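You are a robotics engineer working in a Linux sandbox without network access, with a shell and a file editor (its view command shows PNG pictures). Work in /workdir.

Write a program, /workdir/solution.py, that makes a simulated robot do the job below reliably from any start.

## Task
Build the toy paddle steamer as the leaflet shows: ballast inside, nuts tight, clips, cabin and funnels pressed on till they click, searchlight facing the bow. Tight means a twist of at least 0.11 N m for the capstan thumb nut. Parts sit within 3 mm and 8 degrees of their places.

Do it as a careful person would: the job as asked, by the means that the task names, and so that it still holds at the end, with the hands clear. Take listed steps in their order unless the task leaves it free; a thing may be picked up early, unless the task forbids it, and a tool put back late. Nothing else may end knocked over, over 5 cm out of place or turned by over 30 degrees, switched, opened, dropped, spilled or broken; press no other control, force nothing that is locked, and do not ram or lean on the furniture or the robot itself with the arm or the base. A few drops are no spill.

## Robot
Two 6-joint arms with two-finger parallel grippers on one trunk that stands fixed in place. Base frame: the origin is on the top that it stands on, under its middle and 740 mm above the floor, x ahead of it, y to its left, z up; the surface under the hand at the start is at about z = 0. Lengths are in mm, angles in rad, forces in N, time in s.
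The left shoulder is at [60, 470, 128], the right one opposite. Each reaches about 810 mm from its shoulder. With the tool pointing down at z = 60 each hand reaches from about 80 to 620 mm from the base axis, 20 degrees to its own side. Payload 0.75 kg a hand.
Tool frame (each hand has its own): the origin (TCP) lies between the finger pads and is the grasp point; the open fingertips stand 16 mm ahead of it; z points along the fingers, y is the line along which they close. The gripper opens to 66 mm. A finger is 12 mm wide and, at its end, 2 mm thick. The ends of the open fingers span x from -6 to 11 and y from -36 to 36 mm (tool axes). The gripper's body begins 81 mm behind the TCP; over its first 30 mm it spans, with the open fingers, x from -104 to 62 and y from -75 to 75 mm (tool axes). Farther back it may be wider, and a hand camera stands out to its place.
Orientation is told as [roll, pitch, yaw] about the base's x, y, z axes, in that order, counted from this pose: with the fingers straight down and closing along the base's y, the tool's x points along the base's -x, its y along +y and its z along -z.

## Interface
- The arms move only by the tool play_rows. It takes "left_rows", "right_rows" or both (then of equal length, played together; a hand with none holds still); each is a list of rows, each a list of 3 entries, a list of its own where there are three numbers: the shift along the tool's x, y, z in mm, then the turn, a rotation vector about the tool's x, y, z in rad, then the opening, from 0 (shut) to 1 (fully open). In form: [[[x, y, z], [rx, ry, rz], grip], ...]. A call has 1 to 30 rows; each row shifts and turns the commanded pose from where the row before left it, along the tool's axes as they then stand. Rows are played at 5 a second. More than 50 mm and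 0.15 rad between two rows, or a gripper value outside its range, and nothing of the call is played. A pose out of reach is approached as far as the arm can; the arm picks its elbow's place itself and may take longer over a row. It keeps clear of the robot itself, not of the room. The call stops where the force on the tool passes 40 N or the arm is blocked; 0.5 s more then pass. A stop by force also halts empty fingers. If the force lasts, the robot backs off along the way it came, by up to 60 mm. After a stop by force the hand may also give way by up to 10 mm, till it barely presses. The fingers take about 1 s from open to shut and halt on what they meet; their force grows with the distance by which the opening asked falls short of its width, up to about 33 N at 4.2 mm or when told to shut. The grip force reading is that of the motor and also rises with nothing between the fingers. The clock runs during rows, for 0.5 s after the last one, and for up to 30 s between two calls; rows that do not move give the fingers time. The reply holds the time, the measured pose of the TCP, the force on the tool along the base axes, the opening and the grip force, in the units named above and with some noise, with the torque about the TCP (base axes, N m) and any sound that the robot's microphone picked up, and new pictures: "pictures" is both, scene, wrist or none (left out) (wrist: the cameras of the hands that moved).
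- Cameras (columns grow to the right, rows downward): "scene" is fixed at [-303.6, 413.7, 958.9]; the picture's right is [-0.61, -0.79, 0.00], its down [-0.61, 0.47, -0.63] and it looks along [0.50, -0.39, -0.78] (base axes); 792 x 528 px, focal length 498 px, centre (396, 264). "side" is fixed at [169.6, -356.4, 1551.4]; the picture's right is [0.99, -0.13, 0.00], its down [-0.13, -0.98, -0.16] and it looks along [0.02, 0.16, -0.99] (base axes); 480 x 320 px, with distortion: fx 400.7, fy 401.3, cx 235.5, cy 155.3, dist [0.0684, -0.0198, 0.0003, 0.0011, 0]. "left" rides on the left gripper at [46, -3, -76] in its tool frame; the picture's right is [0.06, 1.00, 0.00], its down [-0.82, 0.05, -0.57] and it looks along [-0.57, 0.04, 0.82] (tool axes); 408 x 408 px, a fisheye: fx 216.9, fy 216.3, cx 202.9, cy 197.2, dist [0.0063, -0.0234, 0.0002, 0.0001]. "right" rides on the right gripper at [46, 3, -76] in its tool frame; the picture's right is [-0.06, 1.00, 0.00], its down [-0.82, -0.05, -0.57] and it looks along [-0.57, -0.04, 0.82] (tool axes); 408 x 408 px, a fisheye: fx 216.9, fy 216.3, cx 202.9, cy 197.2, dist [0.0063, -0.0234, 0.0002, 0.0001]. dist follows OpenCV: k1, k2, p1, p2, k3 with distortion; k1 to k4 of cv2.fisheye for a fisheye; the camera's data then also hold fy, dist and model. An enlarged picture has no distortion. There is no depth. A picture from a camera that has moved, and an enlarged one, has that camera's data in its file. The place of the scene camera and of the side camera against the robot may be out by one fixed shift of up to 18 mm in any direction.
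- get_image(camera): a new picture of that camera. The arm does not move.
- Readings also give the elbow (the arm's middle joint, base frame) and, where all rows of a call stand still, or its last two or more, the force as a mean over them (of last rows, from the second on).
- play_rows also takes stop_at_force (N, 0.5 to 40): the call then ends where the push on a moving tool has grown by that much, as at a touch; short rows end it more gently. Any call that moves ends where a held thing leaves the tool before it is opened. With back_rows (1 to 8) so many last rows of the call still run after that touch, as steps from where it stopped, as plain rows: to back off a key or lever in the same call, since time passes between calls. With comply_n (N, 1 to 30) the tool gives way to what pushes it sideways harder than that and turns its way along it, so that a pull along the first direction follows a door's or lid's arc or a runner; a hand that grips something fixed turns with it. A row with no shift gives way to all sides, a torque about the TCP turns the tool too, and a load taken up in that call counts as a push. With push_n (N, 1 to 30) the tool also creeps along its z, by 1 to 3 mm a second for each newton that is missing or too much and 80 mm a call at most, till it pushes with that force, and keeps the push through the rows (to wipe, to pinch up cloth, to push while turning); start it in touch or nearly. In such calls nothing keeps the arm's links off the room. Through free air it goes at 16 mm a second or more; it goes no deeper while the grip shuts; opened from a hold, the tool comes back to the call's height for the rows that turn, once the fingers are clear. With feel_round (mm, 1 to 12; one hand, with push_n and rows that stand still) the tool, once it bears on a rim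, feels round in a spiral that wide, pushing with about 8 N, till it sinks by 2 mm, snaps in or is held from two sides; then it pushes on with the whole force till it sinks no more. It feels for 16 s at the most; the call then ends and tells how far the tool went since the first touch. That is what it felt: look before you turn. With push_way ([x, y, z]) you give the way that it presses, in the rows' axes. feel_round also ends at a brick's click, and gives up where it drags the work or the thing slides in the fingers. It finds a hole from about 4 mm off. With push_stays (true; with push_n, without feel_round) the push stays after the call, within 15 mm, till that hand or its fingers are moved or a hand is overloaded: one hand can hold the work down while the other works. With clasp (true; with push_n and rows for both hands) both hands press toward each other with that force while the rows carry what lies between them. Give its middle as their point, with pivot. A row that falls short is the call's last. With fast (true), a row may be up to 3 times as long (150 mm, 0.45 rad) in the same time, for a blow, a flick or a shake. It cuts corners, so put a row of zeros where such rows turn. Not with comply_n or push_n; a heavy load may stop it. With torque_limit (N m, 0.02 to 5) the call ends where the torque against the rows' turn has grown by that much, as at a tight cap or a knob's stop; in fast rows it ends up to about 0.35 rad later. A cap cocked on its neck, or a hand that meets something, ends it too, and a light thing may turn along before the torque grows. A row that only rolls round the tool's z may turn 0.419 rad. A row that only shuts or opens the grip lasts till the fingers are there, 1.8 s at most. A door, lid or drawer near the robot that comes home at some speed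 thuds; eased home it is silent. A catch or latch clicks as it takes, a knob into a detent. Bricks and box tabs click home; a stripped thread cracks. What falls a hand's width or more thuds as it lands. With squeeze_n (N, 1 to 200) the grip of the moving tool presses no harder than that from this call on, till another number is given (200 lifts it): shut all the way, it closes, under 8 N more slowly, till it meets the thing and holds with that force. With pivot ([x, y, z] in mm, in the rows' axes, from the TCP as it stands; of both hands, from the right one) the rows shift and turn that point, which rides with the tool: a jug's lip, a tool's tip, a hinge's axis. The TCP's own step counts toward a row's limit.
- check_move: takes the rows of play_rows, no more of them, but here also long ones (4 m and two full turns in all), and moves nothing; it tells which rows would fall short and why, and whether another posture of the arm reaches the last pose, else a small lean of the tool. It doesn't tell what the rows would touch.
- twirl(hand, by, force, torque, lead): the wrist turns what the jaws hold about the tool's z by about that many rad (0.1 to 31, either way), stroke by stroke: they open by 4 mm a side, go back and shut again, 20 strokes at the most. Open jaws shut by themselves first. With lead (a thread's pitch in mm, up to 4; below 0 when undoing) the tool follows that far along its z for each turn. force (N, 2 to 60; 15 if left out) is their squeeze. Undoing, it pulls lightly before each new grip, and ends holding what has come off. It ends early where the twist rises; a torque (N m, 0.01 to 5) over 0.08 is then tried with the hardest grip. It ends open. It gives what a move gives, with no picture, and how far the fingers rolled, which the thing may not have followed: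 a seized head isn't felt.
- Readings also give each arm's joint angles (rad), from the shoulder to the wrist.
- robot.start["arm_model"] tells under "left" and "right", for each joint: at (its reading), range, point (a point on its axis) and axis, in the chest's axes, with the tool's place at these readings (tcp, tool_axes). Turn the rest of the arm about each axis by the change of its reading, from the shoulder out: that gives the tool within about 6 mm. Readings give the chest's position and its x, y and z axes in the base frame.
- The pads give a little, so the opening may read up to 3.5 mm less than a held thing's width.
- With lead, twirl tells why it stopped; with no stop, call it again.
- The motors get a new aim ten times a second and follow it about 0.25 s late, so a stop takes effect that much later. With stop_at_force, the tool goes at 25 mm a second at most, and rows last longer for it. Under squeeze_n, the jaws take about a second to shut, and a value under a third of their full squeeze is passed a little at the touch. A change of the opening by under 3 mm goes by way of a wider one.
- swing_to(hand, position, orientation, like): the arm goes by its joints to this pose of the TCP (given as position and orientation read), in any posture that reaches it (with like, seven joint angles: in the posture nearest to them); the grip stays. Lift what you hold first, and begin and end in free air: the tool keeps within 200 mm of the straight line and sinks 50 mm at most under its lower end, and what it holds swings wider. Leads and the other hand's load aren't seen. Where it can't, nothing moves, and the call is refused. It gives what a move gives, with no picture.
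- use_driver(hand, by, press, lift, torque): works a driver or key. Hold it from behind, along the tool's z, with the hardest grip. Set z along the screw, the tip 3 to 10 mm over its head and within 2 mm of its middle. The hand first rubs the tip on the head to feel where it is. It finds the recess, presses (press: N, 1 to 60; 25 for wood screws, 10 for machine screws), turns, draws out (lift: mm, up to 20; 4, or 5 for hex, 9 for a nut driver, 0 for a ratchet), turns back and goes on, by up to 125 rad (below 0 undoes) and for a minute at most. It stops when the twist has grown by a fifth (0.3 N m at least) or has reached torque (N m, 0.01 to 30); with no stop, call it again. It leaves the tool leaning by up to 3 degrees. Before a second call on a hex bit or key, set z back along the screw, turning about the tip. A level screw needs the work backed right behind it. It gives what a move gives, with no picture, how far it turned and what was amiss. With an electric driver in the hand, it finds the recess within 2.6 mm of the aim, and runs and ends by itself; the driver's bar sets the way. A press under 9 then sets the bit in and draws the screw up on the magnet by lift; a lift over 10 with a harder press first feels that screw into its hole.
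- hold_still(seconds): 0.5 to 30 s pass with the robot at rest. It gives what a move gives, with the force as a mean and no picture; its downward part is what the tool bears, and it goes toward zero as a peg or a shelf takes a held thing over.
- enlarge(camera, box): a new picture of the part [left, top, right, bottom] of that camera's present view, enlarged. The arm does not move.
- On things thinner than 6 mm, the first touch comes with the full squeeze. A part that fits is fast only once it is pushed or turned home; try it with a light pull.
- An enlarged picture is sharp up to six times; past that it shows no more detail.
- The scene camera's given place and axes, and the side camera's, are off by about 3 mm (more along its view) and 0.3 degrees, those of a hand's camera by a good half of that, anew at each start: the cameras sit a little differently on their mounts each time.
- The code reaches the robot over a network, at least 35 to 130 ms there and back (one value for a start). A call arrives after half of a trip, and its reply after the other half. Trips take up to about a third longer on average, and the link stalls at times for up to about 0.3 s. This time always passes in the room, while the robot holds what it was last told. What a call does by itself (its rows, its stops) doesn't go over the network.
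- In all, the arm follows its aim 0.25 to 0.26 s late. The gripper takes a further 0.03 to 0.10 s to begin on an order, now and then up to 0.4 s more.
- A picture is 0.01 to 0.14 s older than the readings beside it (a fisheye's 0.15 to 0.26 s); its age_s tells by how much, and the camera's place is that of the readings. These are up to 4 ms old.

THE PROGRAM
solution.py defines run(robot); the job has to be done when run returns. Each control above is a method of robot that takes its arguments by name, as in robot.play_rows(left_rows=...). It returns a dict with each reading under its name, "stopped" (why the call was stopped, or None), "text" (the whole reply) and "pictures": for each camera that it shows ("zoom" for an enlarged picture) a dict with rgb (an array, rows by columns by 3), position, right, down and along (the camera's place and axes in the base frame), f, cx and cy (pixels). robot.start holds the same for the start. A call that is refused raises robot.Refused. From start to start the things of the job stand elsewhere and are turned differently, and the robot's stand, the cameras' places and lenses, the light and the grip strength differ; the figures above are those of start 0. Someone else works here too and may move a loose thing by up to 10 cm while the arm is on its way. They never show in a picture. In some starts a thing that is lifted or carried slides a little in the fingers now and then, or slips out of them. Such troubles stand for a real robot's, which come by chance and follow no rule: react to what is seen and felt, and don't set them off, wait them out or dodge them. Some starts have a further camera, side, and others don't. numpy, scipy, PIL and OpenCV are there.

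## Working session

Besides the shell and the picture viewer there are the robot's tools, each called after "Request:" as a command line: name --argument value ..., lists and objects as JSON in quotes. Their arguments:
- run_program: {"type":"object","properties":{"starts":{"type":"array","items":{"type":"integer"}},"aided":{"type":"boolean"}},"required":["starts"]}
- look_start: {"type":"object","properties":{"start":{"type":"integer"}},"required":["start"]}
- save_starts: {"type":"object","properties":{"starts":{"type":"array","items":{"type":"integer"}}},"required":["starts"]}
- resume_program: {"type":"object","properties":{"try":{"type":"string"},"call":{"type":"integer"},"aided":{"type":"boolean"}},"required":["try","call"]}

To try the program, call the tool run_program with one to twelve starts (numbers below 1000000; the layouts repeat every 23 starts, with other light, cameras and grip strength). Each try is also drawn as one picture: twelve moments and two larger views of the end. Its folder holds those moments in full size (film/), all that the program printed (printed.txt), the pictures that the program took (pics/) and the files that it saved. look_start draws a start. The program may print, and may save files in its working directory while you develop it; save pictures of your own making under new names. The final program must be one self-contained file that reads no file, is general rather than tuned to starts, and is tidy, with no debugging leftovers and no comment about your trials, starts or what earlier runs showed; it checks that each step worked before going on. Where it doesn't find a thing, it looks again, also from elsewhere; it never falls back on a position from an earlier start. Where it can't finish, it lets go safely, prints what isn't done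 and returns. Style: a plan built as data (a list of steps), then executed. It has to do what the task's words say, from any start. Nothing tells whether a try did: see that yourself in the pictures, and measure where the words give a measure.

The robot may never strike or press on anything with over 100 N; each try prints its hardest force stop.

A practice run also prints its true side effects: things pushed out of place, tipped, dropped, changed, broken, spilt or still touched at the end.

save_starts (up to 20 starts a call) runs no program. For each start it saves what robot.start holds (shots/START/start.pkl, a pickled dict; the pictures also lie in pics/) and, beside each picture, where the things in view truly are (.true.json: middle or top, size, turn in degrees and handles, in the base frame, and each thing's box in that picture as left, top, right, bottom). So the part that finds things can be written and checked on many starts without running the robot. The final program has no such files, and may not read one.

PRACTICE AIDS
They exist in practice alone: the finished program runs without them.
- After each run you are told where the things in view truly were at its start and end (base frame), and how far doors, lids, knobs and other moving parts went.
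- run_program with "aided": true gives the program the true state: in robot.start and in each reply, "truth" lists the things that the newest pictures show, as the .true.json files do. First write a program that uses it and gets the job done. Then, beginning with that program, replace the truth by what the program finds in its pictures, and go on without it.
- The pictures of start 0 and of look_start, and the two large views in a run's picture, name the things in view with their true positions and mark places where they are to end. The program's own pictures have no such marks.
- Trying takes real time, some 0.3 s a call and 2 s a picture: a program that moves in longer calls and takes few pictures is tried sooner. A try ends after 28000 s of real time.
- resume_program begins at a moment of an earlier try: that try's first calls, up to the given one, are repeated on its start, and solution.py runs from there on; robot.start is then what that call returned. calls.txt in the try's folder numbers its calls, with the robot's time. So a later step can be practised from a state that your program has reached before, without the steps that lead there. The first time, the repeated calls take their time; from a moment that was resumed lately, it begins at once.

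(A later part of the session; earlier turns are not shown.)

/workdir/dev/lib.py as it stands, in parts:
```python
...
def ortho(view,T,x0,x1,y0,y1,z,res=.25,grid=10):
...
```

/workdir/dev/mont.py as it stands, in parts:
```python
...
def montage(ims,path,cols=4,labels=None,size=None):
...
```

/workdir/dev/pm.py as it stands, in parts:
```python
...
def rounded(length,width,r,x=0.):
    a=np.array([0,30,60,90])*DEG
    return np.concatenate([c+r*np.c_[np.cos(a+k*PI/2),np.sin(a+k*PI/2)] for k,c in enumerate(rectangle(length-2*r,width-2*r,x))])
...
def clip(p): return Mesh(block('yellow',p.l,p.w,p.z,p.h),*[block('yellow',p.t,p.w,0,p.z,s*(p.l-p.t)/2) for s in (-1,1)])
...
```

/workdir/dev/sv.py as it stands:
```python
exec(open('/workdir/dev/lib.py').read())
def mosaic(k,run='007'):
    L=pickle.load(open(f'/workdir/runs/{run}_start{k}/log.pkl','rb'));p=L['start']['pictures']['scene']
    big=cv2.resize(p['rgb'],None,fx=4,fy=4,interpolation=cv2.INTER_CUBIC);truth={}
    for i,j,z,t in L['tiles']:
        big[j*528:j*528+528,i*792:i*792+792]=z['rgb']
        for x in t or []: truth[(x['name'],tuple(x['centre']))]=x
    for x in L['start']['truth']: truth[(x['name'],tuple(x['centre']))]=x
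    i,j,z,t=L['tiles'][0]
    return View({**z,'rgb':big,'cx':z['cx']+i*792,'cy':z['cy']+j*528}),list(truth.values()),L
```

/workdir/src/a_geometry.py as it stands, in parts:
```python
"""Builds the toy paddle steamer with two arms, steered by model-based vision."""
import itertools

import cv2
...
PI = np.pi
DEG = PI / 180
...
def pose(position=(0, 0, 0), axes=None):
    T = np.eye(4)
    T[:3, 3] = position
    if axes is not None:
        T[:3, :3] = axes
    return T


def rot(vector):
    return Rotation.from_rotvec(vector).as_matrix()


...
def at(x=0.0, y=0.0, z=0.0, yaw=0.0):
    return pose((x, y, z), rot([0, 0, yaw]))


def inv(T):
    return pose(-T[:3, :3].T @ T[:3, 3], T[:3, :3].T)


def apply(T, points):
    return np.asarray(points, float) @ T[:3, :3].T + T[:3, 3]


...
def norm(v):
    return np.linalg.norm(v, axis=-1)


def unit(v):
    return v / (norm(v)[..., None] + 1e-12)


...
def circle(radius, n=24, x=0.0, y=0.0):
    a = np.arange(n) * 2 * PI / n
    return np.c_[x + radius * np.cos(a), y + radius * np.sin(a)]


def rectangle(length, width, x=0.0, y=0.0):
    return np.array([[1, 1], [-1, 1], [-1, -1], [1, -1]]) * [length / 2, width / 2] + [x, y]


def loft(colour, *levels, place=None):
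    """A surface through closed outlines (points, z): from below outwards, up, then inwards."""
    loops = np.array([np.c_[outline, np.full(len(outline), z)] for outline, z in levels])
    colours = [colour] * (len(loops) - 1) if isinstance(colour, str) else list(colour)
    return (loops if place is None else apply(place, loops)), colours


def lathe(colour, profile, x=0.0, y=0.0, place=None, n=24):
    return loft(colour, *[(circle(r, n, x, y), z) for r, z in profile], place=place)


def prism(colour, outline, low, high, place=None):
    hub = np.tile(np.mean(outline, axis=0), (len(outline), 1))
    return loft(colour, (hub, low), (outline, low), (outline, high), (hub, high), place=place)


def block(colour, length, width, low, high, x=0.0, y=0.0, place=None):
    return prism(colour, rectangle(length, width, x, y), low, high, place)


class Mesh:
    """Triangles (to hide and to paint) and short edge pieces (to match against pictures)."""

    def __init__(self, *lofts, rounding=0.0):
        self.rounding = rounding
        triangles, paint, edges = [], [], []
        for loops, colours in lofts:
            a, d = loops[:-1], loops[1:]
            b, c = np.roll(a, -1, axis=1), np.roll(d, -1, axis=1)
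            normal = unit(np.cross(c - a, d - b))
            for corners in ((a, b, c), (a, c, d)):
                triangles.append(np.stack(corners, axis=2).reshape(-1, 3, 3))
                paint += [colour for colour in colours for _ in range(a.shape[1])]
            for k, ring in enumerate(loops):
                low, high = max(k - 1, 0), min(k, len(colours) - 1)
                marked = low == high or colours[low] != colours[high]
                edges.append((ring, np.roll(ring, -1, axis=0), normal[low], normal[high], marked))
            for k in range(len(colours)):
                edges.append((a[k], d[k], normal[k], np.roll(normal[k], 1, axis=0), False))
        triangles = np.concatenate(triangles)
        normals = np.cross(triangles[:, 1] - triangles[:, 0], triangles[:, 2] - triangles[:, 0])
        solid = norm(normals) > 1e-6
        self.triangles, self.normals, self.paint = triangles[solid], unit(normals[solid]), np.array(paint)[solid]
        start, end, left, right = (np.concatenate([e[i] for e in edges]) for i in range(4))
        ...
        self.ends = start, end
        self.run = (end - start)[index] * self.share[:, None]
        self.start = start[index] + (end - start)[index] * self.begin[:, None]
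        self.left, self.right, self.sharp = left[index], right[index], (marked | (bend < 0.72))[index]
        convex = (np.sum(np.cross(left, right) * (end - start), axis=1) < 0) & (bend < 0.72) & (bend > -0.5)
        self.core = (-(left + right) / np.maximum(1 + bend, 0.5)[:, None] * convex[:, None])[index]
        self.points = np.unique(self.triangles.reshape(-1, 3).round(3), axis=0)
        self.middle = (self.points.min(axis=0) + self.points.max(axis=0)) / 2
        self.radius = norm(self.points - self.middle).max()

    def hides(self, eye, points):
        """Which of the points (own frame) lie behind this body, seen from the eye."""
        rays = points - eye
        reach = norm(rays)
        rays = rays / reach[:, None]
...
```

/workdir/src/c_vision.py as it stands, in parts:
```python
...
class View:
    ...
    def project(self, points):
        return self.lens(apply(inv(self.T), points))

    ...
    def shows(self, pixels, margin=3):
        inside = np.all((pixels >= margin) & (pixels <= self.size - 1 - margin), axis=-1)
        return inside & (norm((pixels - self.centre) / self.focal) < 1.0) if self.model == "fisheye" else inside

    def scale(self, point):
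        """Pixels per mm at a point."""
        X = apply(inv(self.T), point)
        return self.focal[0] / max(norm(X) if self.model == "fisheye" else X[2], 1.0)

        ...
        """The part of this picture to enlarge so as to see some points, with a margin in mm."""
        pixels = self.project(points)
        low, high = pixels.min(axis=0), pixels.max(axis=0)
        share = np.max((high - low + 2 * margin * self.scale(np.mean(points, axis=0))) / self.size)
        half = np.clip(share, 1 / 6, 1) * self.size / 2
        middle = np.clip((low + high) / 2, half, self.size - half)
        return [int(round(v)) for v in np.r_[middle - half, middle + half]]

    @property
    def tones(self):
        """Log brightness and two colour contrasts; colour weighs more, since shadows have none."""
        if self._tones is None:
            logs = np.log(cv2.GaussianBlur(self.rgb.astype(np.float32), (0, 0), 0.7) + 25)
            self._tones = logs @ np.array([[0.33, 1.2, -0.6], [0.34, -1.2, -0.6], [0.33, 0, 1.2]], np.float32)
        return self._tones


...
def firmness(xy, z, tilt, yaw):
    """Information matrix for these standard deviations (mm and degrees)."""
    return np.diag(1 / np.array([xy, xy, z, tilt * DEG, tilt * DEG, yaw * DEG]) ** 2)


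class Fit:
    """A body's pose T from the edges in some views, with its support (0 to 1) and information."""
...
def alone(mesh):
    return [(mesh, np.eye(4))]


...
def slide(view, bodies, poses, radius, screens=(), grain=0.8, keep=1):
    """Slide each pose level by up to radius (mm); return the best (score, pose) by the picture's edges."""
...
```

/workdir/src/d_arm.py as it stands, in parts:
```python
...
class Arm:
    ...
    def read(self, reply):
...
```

View /workdir/pics/a.png

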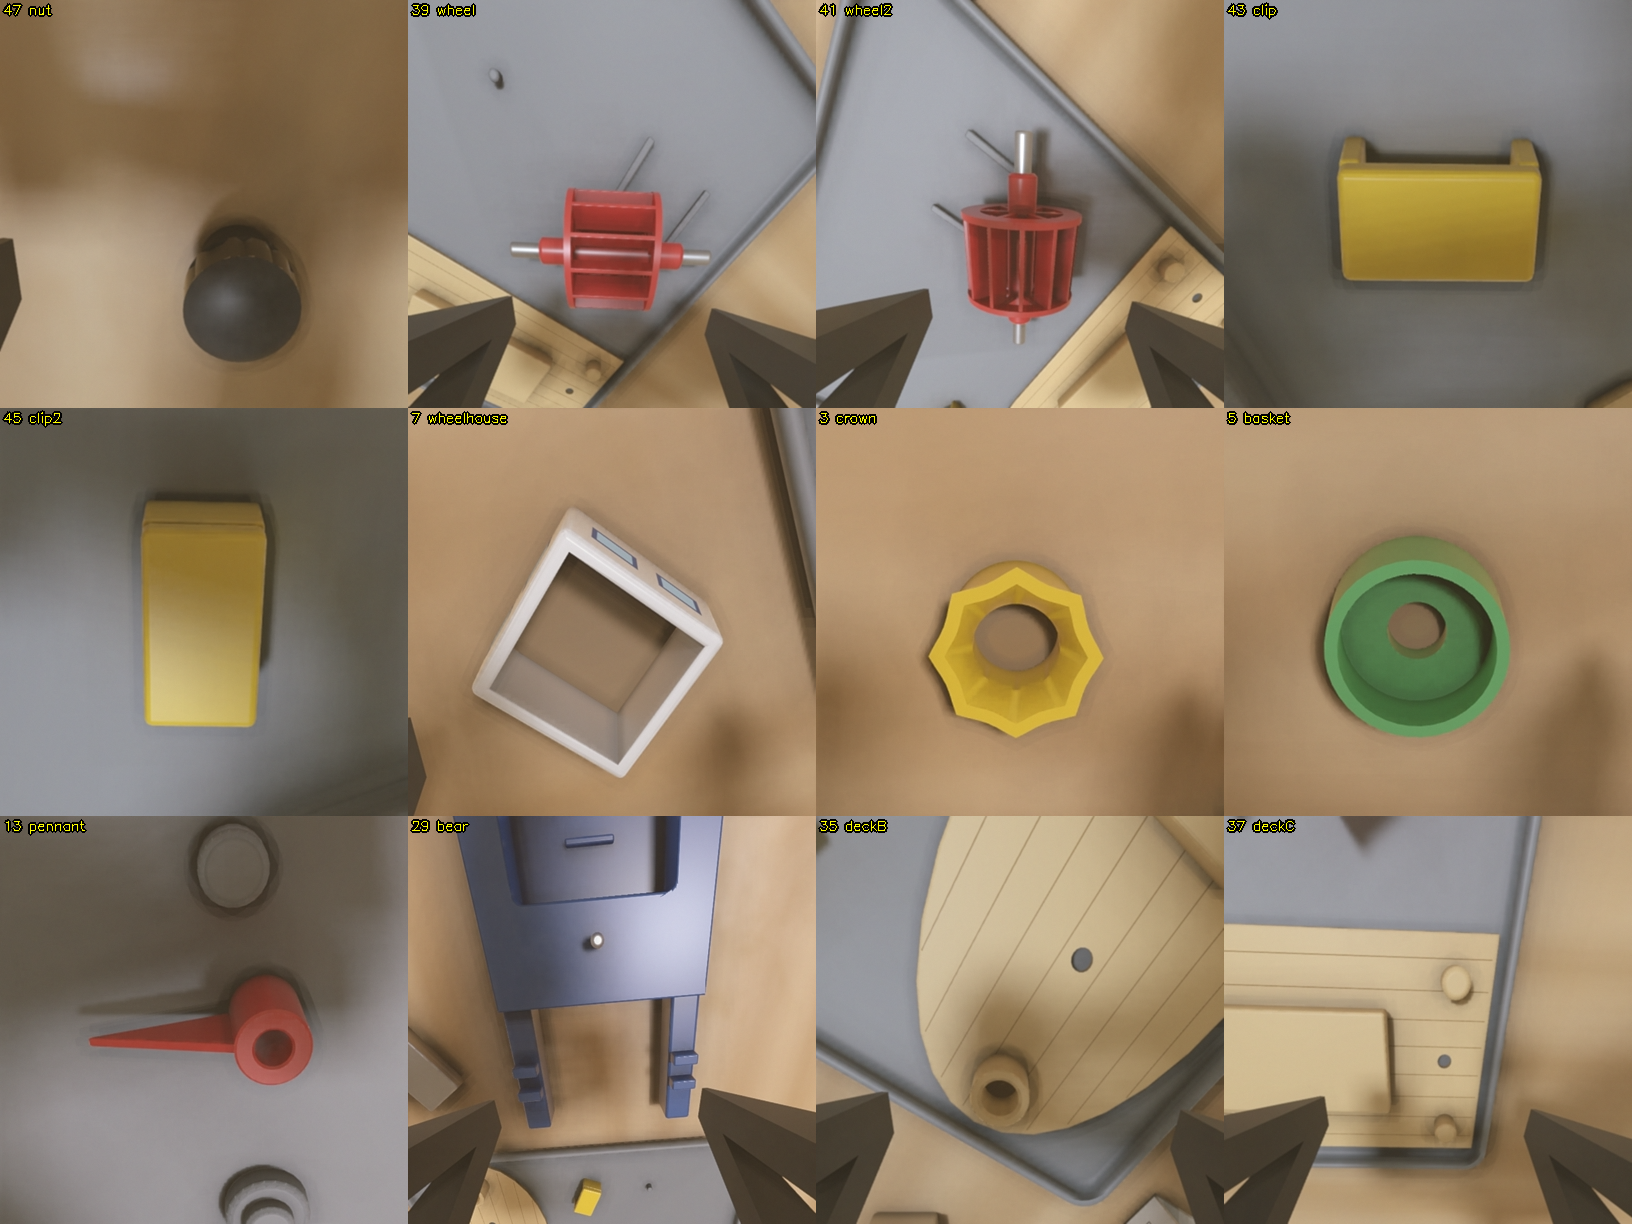

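```bash
cd /workdir && python3 - <<'E'
s=open('src/a_geometry.py').read()
s=s.replace('''def loft(colour,''','''def rounded(length, width, radius, x=0.0):
    arc = np.arange(4) * PI / 6
    corners = rectangle(length - 2 * radius, width - 2 * radius, x)
    return np.concatenate([c + radius * np.c_[np.cos(arc + k * PI / 2), np.sin(arc + k * PI / 2)]
                           for k, c in enumerate(corners)])


def spoked(outlines, centre):
    """Convex outlines, each given corners on the same rays from a centre."""
    spokes = np.concatenate(outlines) - centre
    angles = np.unique(np.arctan2(spokes[:, 1], spokes[:, 0]).round(6))
    rays = np.c_[np.cos(angles), np.sin(angles)]
    result = []
    for outline in outlines:
        normals = (np.roll(outline, -1, axis=0) - outline)[:, ::-1] * [1, -1]
        reach = np.sum(normals * (outline - centre), axis=1) / np.maximum(rays @ normals.T, 1e-9)
        result.append(centre + rays * reach.min(axis=1, keepdims=True))
    return result


def loft(colour,''')
s=s.replace('''class Mesh:
    """Triangles (to hide and to paint) and short edge pieces (to match against pictures)."""

    def __init__(self, *lofts, rounding=0.0):
        self.rounding = rounding
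        triangles, paint, edges = [], [], []
        for loops, colours in lofts:
''','''def decal(colour, outline, place):
    return loft(colour, (outline, 0.02), (np.tile(np.mean(outline, axis=0), (len(outline), 1)), 0.02), place=place)


class Mesh:
    """Triangles (to hide and to paint), boxes (to keep clear of) and edge pieces (to match against pictures).

    The edges of the vague lofts are not matched; rounding is the radius of the others' edges.
    """

    def __init__(self, *lofts, vague=(), rounding=0.0):
        self.rounding = rounding
        triangles, paint, edges = [], [], []
        self.boxes = np.array([(loops.min(axis=(0, 1)), loops.max(axis=(0, 1))) for loops, _ in (*lofts, *vague)])
        self.boxes = self.boxes[np.ptp(self.boxes, axis=1).min(axis=1) > 0.1]
        for number, (loops, colours) in enumerate((*lofts, *vague)):
''')
s=s.replace('''                paint += [colour for colour in colours for _ in range(a.shape[1])]
''','''                paint += [colour for colour in colours for _ in range(a.shape[1])]
            if number >= len(lofts):
                continue
''')
open('src/a_geometry.py','w').write(s)
E
cat > src/b_models.py <<'E'


# ---------------------------------------------------------------- the kit (mm; z up from the foot, x to the bow)

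def boat_outline(stern, shoulder, bow, half):
    a = np.linspace(-PI / 2, PI / 2, 21)
    return np.r_[np.c_[shoulder + (bow - shoulder) * np.cos(a), half * np.sin(a)], [[stern, half], [stern, -half]]]


def peg(colour, radius, low, high, x=0.0, y=0.0, n=24):
    return lathe(colour, [(radius, low), (radius, high), (0, high)], x, y, n=n)


def tube(colour, outer, inner, low, high, x=0.0, y=0.0, n=24):
    return lathe(colour, [(outer, low), (outer, high), (inner, high), (inner, low), (outer, low)], x, y, n=n)


def hull_mesh():
    outlines = boat_outline(-95.2, 79.5, 170, 55.1), boat_outline(-95.2, 78, 162, 52), rounded(134, 74, 4, 15.1)
    top, keel, well = spoked(outlines, [15.0, 0.0])
    return Mesh(loft("blue", (top, 40), (well, 40)),
                *[decal("blue", rectangle(74.8, 15.6, -132.6, y), at(z=31.3)) for y in (-47, 47)],
                *[block("blue", 5.4, 13.6, 31.3, 42.6, -135.5 + x, y) for x in (-7.4, 7.4) for y in (-47, 47)],
                *[peg("steel", 2.9, 40, 57.4, x, n=12) for x in (-68.2, 98.3)],
                vague=[loft("blue", (keel, 0), (top, 32), (top, 40)), loft("blue", (well, 40), (well, 7), (well * 0, 7)),
                       *[block("blue", 74.8, 15.6, 0, 31.3, -132.6, y) for y in (-47, 47)]])


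def deck_mesh():
    outline = boat_outline(-127, 42.5, 127, 52.2)
    return Mesh(loft("tan", (outline, 4), (outline * 0, 4)), block("tan", 100, 46.5, 4, 15, -28.8),
                *[peg("tan", 5.5, 4, 15.8, -109, y) for y in (-35, 35)], tube("tan", 10, 6.6, 4, 21, 107),
                *[decal("hole", circle(3.4, 16, x), at(z=4)) for x in (-107.2, 59.2)],
                vague=[loft("tan", (outline * 0, 0), (outline, 0), (outline, 4))], rounding=0.4)


def windows(count, pitch, length, height, z, half_width, yaw):
    wall = at(yaw=yaw) @ pose((0, half_width, z), rot([-PI / 2, 0, 0]))
    return [decal("glass", rectangle(length, height, (k - (count - 1) / 2) * pitch), wall) for k in range(count)]


def cabin_mesh():
    return Mesh(block("white", 107.7, 54.7, 0, 32.6), block("white", 29.5, 29.5, 32.6, 40.8, -28),
                *[peg("white", 5.5, 32.6, 45, 36, y) for y in (-17, 17)],
                *[w for yaw in (0, PI) for w in windows(6, 16.85, 11.2, 13.5, 19.7, 27.35, yaw)], rounding=1.2)


def wheel_mesh():
    axle = pose((0, 0, 29), rot([-PI / 2, 0, 0]))
    rims = [lathe("red", [(22, y), (29, y), (29, y + 3), (22, y + 3), (22, y)], place=axle, n=32) for y in (-23, 20)]
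    return Mesh(*rims, *[lathe(colour, [(0, -y), (r, -y), (r, y), (0, y)], place=axle)
                         for colour, r, y in (("red", 7, 37), ("steel", 4, 54))],
                vague=[lathe("red", [(0, -22), (27, -22), (27, 22), (0, 22)], place=axle)])


def crown_mesh():
    star = np.tile([1, 0.918, 0.88, 0.918], 8)[:, None] * circle(1, 32)
    return Mesh(loft("yellow", (circle(10.3, 32), 0), (circle(10.3, 32), 8.2), (12.8 * star, 13), (10.5 * star, 13),
                     (circle(6.6, 32), 9), (circle(6.6, 32), 0), (circle(10.3, 32), 0)))


def searchlight_mesh():
    lamp = lathe(["yellow"] * 5 + ["lens"], [(0, -10.3), (4.5, -10.3), (8.4, -5.2), (8.4, 8), (9.4, 8), (9.4, 10.4), (0, 10.4)],
                 place=pose((0, 0, 21), rot([0, PI / 2, 0])))
    return Mesh(lathe("yellow", [(0, 0), (10.3, 0), (10.3, 13.4), (0, 13.4)]), lamp)


def tray_mesh(*holders):
    levels = [(302, 272, 8, 0), (302, 272, 8, 9), (292, 262, 4, 9), (292, 262, 4, 4)]
    tray = Mesh(loft("grey", *[(rounded(*size), z) for *size, z in levels], (rounded(0, 0, 0), 4)), *holders, rounding=1.5)
    rims = [[(x - a, y - b, 0), (x + a, y + b, 10)]
            for x, y, a, b in ((148, 0, 3, 136), (-148, 0, 3, 136), (0, 133, 151, 3), (0, -133, 151, 3))]
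    tray.boxes = np.r_[tray.boxes[1:], rims, [[(-150, -135, 0), (150, 135, 4)]]]
    return tray


def leaflet_mesh():
    lean = pose(axes=rot([0, -55 * DEG, 0]))
    sheet = Mesh(decal("white", rectangle(305, 426, 152.5), lean))
    steps = np.linspace(0, 305, 13)[:, None] * lean[[0, 2], 0]
    sheet.boxes = np.array([[(x, -215, 0), (200, 215, z)] for x, z in zip(steps[:-1, 0], steps[1:, 1])])
    return sheet


def finger_mesh(side):
    levels = [(-32, 26, 3, 34, -80), (-29, 30, 3, 26, -50), (-24, 28, 3, 25, -40), (-22, 21.5, 2, 23, -37),
              (-2, 10.3, -1, 2.5, 17), (4, 4, 0, 0, 17)]
    return Mesh(loft("black", *[(rectangle(x1 - x0, y1 - y0, (x0 + x1) / 2, side * (y0 + y1) / 2), z)
                                for x0, x1, y0, y1, z in levels]))


TORUS = np.arange(13) * PI / 6 - PI / 2
SQUARE = [rectangle(36, 36), rectangle(30, 30)]
MESHES = {
    "hull": hull_mesh(),
    "deck": deck_mesh(),
    "cabin": cabin_mesh(),
    "paddle wheel": wheel_mesh(),
    "crown": crown_mesh(),
    "searchlight": searchlight_mesh(),
    "ballast": Mesh(block("steel", 80, 30, 0, 16), rounding=1.5),
    "clip": Mesh(block("yellow", 28, 16, 12.4, 16), *[block("yellow", 3.2, 16, 0, 12.4, x) for x in (-12.4, 12.4)],
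                 rounding=0.6),
    "life ring": Mesh(lathe("orange", np.c_[10.05 + 3.8 * np.cos(TORUS), 3.8 + 3.8 * np.sin(TORUS)], n=32)),
    "nut": Mesh(lathe("black", [(0, 0), (11, 0), (11, 4), (8.5, 6), (8.5, 17), (12, 19), (12, 23), (9.5, 25), (5, 26.5), (0, 27)])),
    "funnel": Mesh(lathe(["black", "black", "red", "black", "black", "black", "black"],
                         [(0, 0), (8.7, 0), (8.7, 45.3), (8.7, 56), (8.7, 65.5), (5.6, 65.5), (5.6, 74), (0, 74)])),
    "wheelhouse": Mesh(loft("white", (SQUARE[0], 0), (SQUARE[0], 28), (SQUARE[1], 28), (SQUARE[1], 0), (SQUARE[0], 0)),
                       *[w for k in range(4) for w in windows(2, 15.5, 11, 11, 17, 18, k * PI / 2)], rounding=0.8),
    "roof": Mesh(block("red", 29, 29, 0, 7), block("red", 44, 44, 7, 11), peg("red", 7, 11, 21), rounding=1.2),
    "mast": Mesh(lathe("brown", [(0, 0), (6, 0), (6, 50), (4, 50), (4, 82), (2.5, 82), (2.5, 104), (0, 104)])),
    "basket": Mesh(lathe("green", [(4.5, 0), (13, 0), (13, 14), (11.2, 14), (11.2, 3.3), (4.5, 3.3), (4.5, 0)], n=32)),
    "pennant": Mesh(tube("red", 6, 3, 0, 17.6), prism("red", np.array([[-5.8, 2.4], [-5.8, 16.5], [-29, 9.7]]), -0.6, 0.6,
                                                       place=pose(axes=rot([PI / 2, 0, 0])))),
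    "hull tray": tray_mesh(*[block("grey", 40, 3, 4, 9, -62, y) for y in (60, 101)],
                           *[peg("grey", 2.5, 4, 12, -60, y, n=12) for y in (-18, -88)]),
    "fittings tray": tray_mesh(*[peg("grey", r, 4, z, x, y, n=16) for x, y, r, z in (
        (-35, 96, 8.5, 16), (-35, 32, 8.5, 16), (-35, -32, 7, 14), (-35, -96, 4, 14), (-105, -96, 2.5, 18),
        (-105, 96, 9, 11), (-105, 32, 9, 11), (35, -96, 10, 17))]),
    "leaflet": leaflet_mesh(),
}
FINGERS = finger_mesh(1), finger_mesh(-1)
E
cat >> dev/sv.py <<'E'
NAMES={'toy boat hull':'hull','ballast weight':'ballast','boat deck':'deck','wheelhouse roof':'roof','funnel crown':'crown','lookout basket':'basket','bearing clip':'clip','capstan thumb nut':'nut'}
def true_pose(x):
    n=NAMES.get(x['name'],x['name']);T=at(x['centre'][0],x['centre'][1],x['foot_top_z'][0],x['yaw']*DEG)
    return n,(T@at(11.5) if n=='pennant' else T)
E
cat > /tmp/t.py <<'E'
exec(open('dev/sv.py').read())
ims=[]
for k in (0,1,3,4,5,6,8,9):
    v,t,L=mosaic(k)
    im=ortho(v,at(yaw=-PI/2),-750,750,-50,750,0,res=1.9,grid=0)
    ims.append(im)
montage(ims,'pics/a.png',2)
E
python3 /tmp/t.py
```

```text
(no output)
```

View /workdir/pics/a.png

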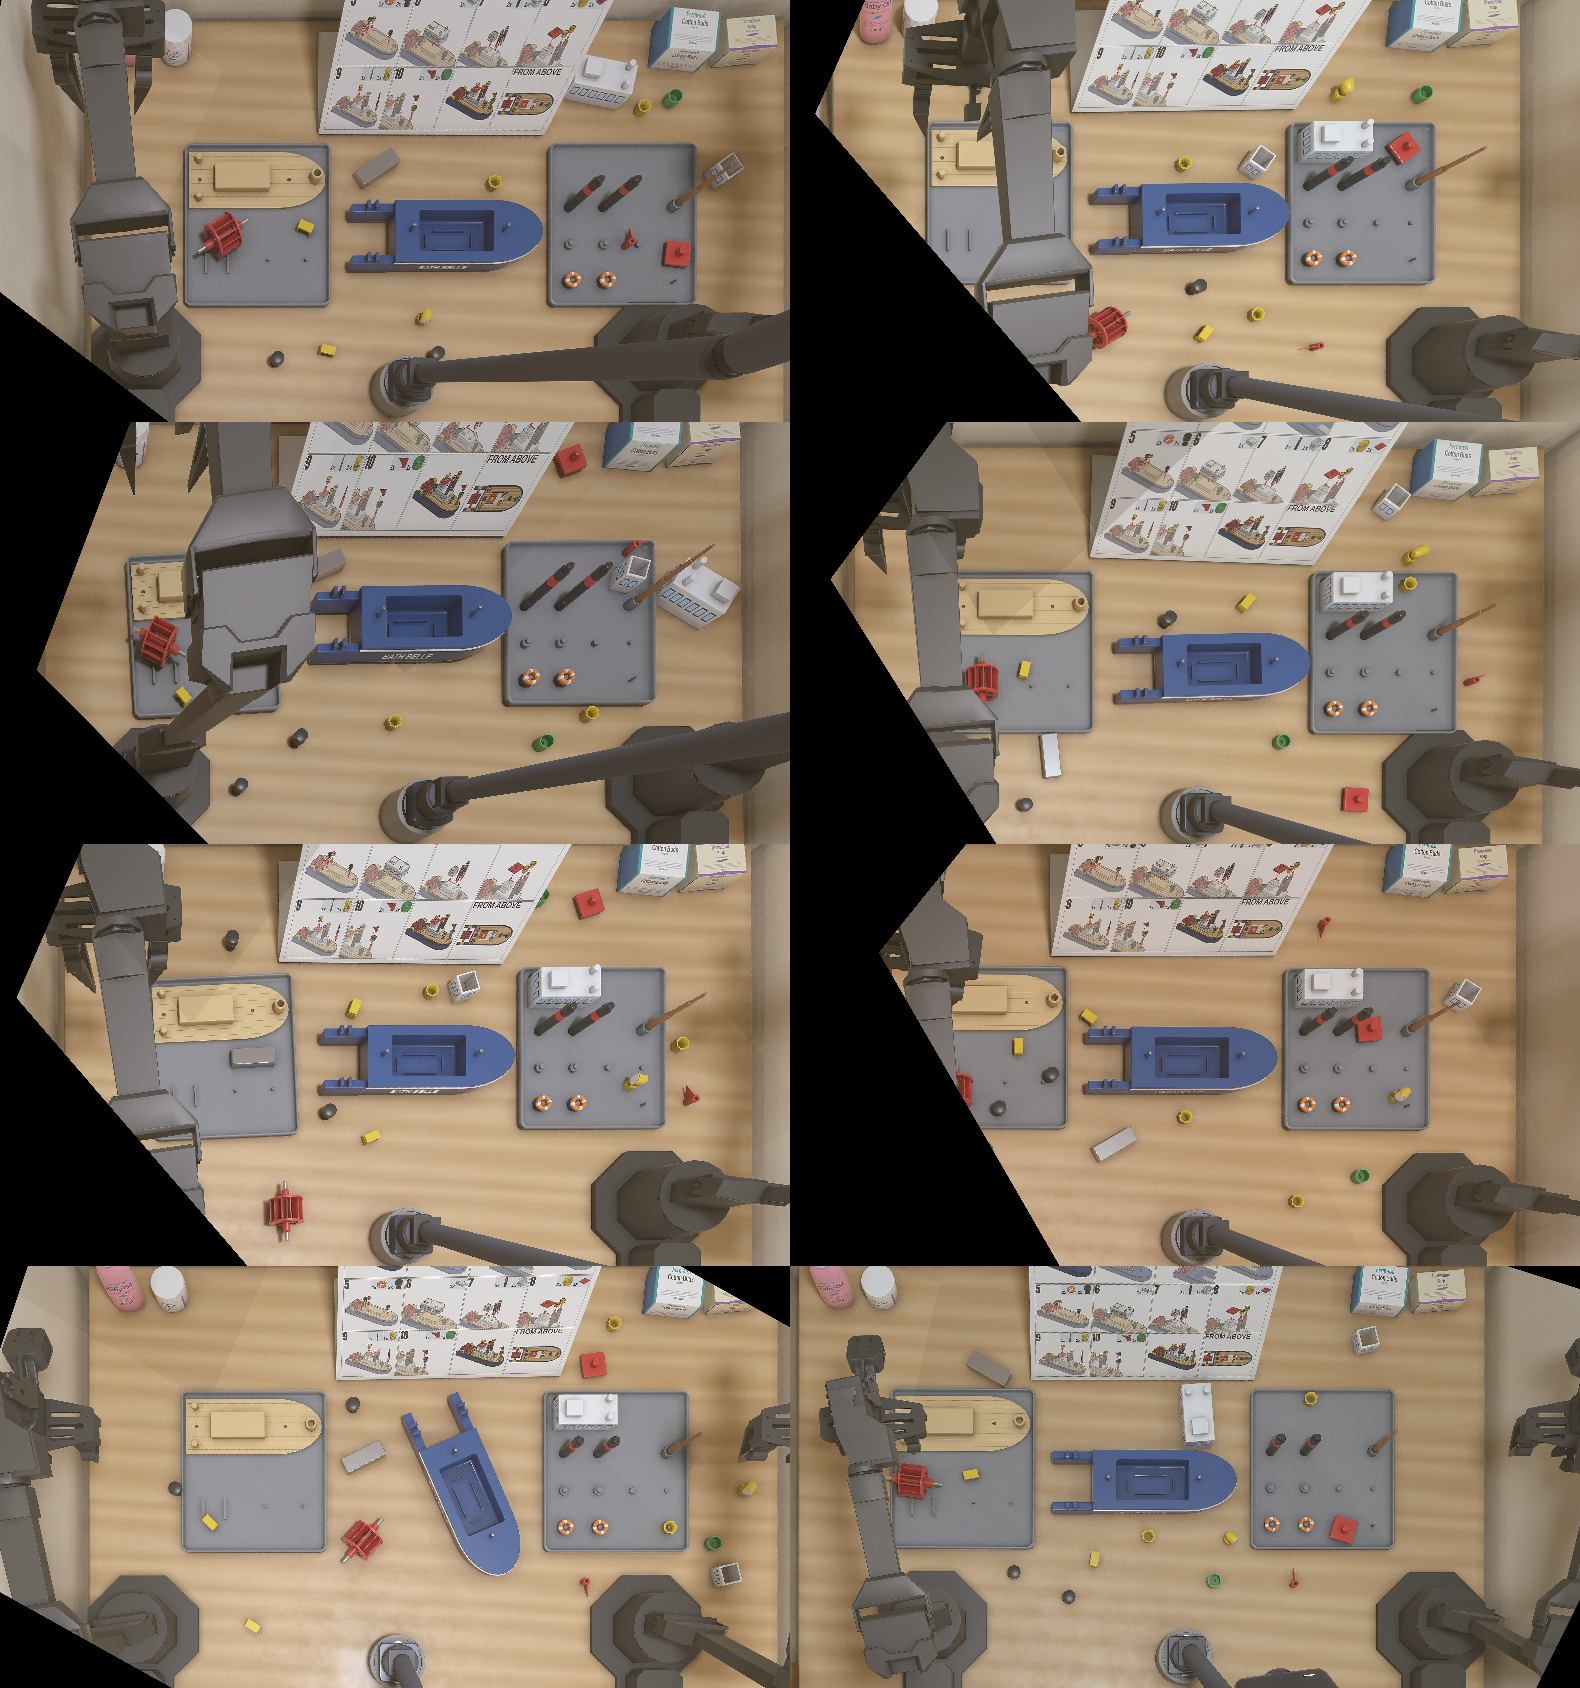

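```bash
cd /workdir && python3 - <<'E'
s=open('src/a_geometry.py').read()
s=s.replace('''        self.radius = norm(self.points - self.middle).max()
''','''        self.radius = norm(self.points - self.middle).max()
        area, chance = norm(normals[solid]), np.random.default_rng(0)
        face = chance.choice(len(area), 500, p=area / area.sum())
        self.spots = np.sum(self.triangles[face] * chance.dirichlet([1, 1, 1], 500)[..., None], axis=1)
        self.spot_normals, self.spot_paint = self.normals[face], self.paint[face]
''')
open('src/a_geometry.py','w').write(s)
s=open('src/c_vision.py').read()
s=s.replace('''    @property
    def tones(self):''','''    def crop(self, point, radius):
        """The part of this view within a radius (mm) of a point."""
        middle, half = self.project(point), radius * self.scale(point) + 4
        low = np.clip(middle - half, 0, self.size - 8).astype(int)
        high = np.clip(middle + half, low + 8, self.size).astype(int)
        part = copy.copy(self)
        part.rgb, part.centre, part.size, part._tones = self.rgb[low[1]:high[1], low[0]:high[0]], self.centre - low, high - low, None
        return part

    @property
    def tones(self):''')
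open('src/c_vision.py','w').write(s)
s=open('src/a_geometry.py').read()
open('src/a_geometry.py','w').write(s.replace('import itertools\n','import copy\nimport itertools\n'))
E
cat > /tmp/t.py <<'E'
exec(open('dev/sv.py').read())
def feat(rgb):
    l=np.log(rgb.astype(np.float32)+4);return np.stack([l.mean(-1),l[...,0]-l[...,1],l[...,2]-l[...,1]],-1)
S={}
for k in range(10):
    v,t,L=mosaic(k);P=[true_pose(x) for x in t]
    H=[T for n,T in P if n=='hull'][0]
    f=Fit([v.crop(H[:3,3],220)],alone(MESHES['hull']),H,firmness(20,.1,.1,2),reach=(16,10,6,3,1.5))
    v.T[:3,3]-=f.T[:3,3]-H[:3,3]
    g=np.stack(np.meshgrid(np.arange(80,520,6),np.arange(-600,600,6),[0]),-1).reshape(-1,3);px=v.project(g);px=px[v.shows(px)].astype(int)
    F=feat(v.rgb[px[:,1],px[:,0]]);w=np.median(F[(F[:,1]>.1)&(F[:,2]<-.15)],0);print(k,'wood',w,f.support.__round__(2),end=' | ')
    S.setdefault('all',[]).append(F[(F[:,1]>.1)&(F[:,2]<-.15)]-w)
    gr=F[(abs(F[:,1]-w[1]+.22)<.08)&(F[:,2]>w[2]+.2)&(F[:,0]>w[0]-.4)];S.setdefault('grey',[]).append(gr-w)
    dk=F[(abs(F[:,1]-w[1]+.22)<.1)&(F[:,0]<w[0]-.45)&(F[:,2]<w[2]+.5)];S.setdefault('robot',[]).append(dk-w)
    for n,T in P:
        m=MESHES[n];c=v.crop(T[:3,3],m.radius+30)
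        if not v.shows(v.project(T[:3,3]),30): continue
        s,T1=slide(c,alone(m),[T],12)[0];f=Fit([c],alone(m),T1,firmness(3,1,1,5))
        if f.support<.6: continue
        eye=apply(inv(f.T),v.T[:3,3]);ok=np.sum(unit(eye-m.spots)*m.spot_normals,1)>.3;ok[ok]=~m.hides(eye,m.spots[ok])
        px=v.project(apply(f.T,m.spots[ok])).round().astype(int);ok2=v.shows(px);px=px[ok2];F=feat(v.rgb[px[:,1],px[:,0]])-w
        for p in set(m.spot_paint[ok][ok2]): S.setdefault(p+' '+n,[]).append(F[m.spot_paint[ok][ok2]==p])
print()
for k in sorted(S):
    a=np.concatenate(S[k]);print(f'{k:22s}',len(S[k]),*np.percentile(a,[10,50,90],axis=0).T)
E
python3 /tmp/t.py
```

```text
0 wood [ 4.96  0.17 -0.24] 0.36 | 1 wood [ 5.1   0.14 -0.25] 0.92 | 2 wood [ 5.05  0.14 -0.23] 0.92 | 3 wood [ 4.96  0.16 -0.24] 0.78 | 4 wood [ 5.04  0.16 -0.26] 0.89 | 5 wood [ 5.12  0.15 -0.23] 0.93 | 6 wood [ 5.01  0.19 -0.27] 0.89 | 7 wood [ 5.05  0.15 -0.2 ] 0.92 | 8 wood [ 5.13  0.15 -0.22] 0.82 | 9 wood [ 4.99  0.14 -0.24] 0.89 | 
all                    10 [-0.24  0.    0.1 ] [-0.03  0.    0.03] [-0.04  0.    0.04]
blue hull              10 [-0.81 -0.42 -0.3 ] [-0.36 -0.3  -0.05] [0.24 0.57 0.62]
brown mast             10 [-0.69 -0.55 -0.44] [-0.13  0.15  0.18] [-0.14 -0.09  0.2 ]
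glass wheelhouse       10 [-0.96 -0.1   0.09] [-0.27 -0.22 -0.1 ] [0.2 0.3 0.4]
green basket           9 [-0.9  -0.6  -0.17] [-0.59 -0.46 -0.27] [-0.32 -0.25 -0.11]
grey                   10 [-0.26 -0.11 -0.05] [-0.17 -0.15 -0.14] [0.25 0.27 0.28]
lens searchlight       4 [-0.33 -0.01  0.07] [-0.13 -0.05  0.02] [-0.43  0.11  0.21]
orange life ring       20 [-0.51 -0.2   0.35] [-0.14  0.26  0.35] [-0.52 -0.18  0.25]
red paddle wheel       7 [-1.06 -0.68 -0.28] [0.33 0.65 0.78] [-0.    0.11  0.18]
red pennant            10 [-0.91 -0.7  -0.33] [0.42 0.55 0.67] [-0.07  0.04  0.15]
red roof               10 [-0.74 -0.43 -0.34] [0.5  0.68 0.73] [0.06 0.13 0.16]
robot                  10 [-0.9  -0.53 -0.46] [-0.19 -0.14 -0.12] [0.18 0.23 0.47]
steel ballast          8 [-0.42 -0.11  0.32] [-0.16 -0.1   0.03] [-0.02  0.21  0.28]
steel hull             6 [-0.64 -0.61 -0.58] [-0.2  -0.19 -0.15] [0.44 0.47 0.5 ]
steel paddle wheel     7 [-0.41 -0.22  0.14] [-0.13 -0.06  0.02] [0.07 0.16 0.23]
tan deck               9 [-0.38  0.06  0.12] [-0.06 -0.03  0.03] [-0.11 -0.02  0.07]
white wheelhouse       10 [-0.47 -0.14  0.29] [-0.16 -0.1  -0.04] [0.11 0.2  0.26]
yellow clip            18 [-0.55 -0.09  0.06] [-0.04 -0.02  0.08] [-0.78 -0.63 -0.32]
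yellow crown           19 [-0.74 -0.5  -0.05] [-0.02  0.04  0.12] [-0.9  -0.64 -0.39]
yellow searchlight     9 [-0.61 -0.26 -0.08] [-0.02  0.01  0.08] [-0.82 -0.68 -0.4 ]
```

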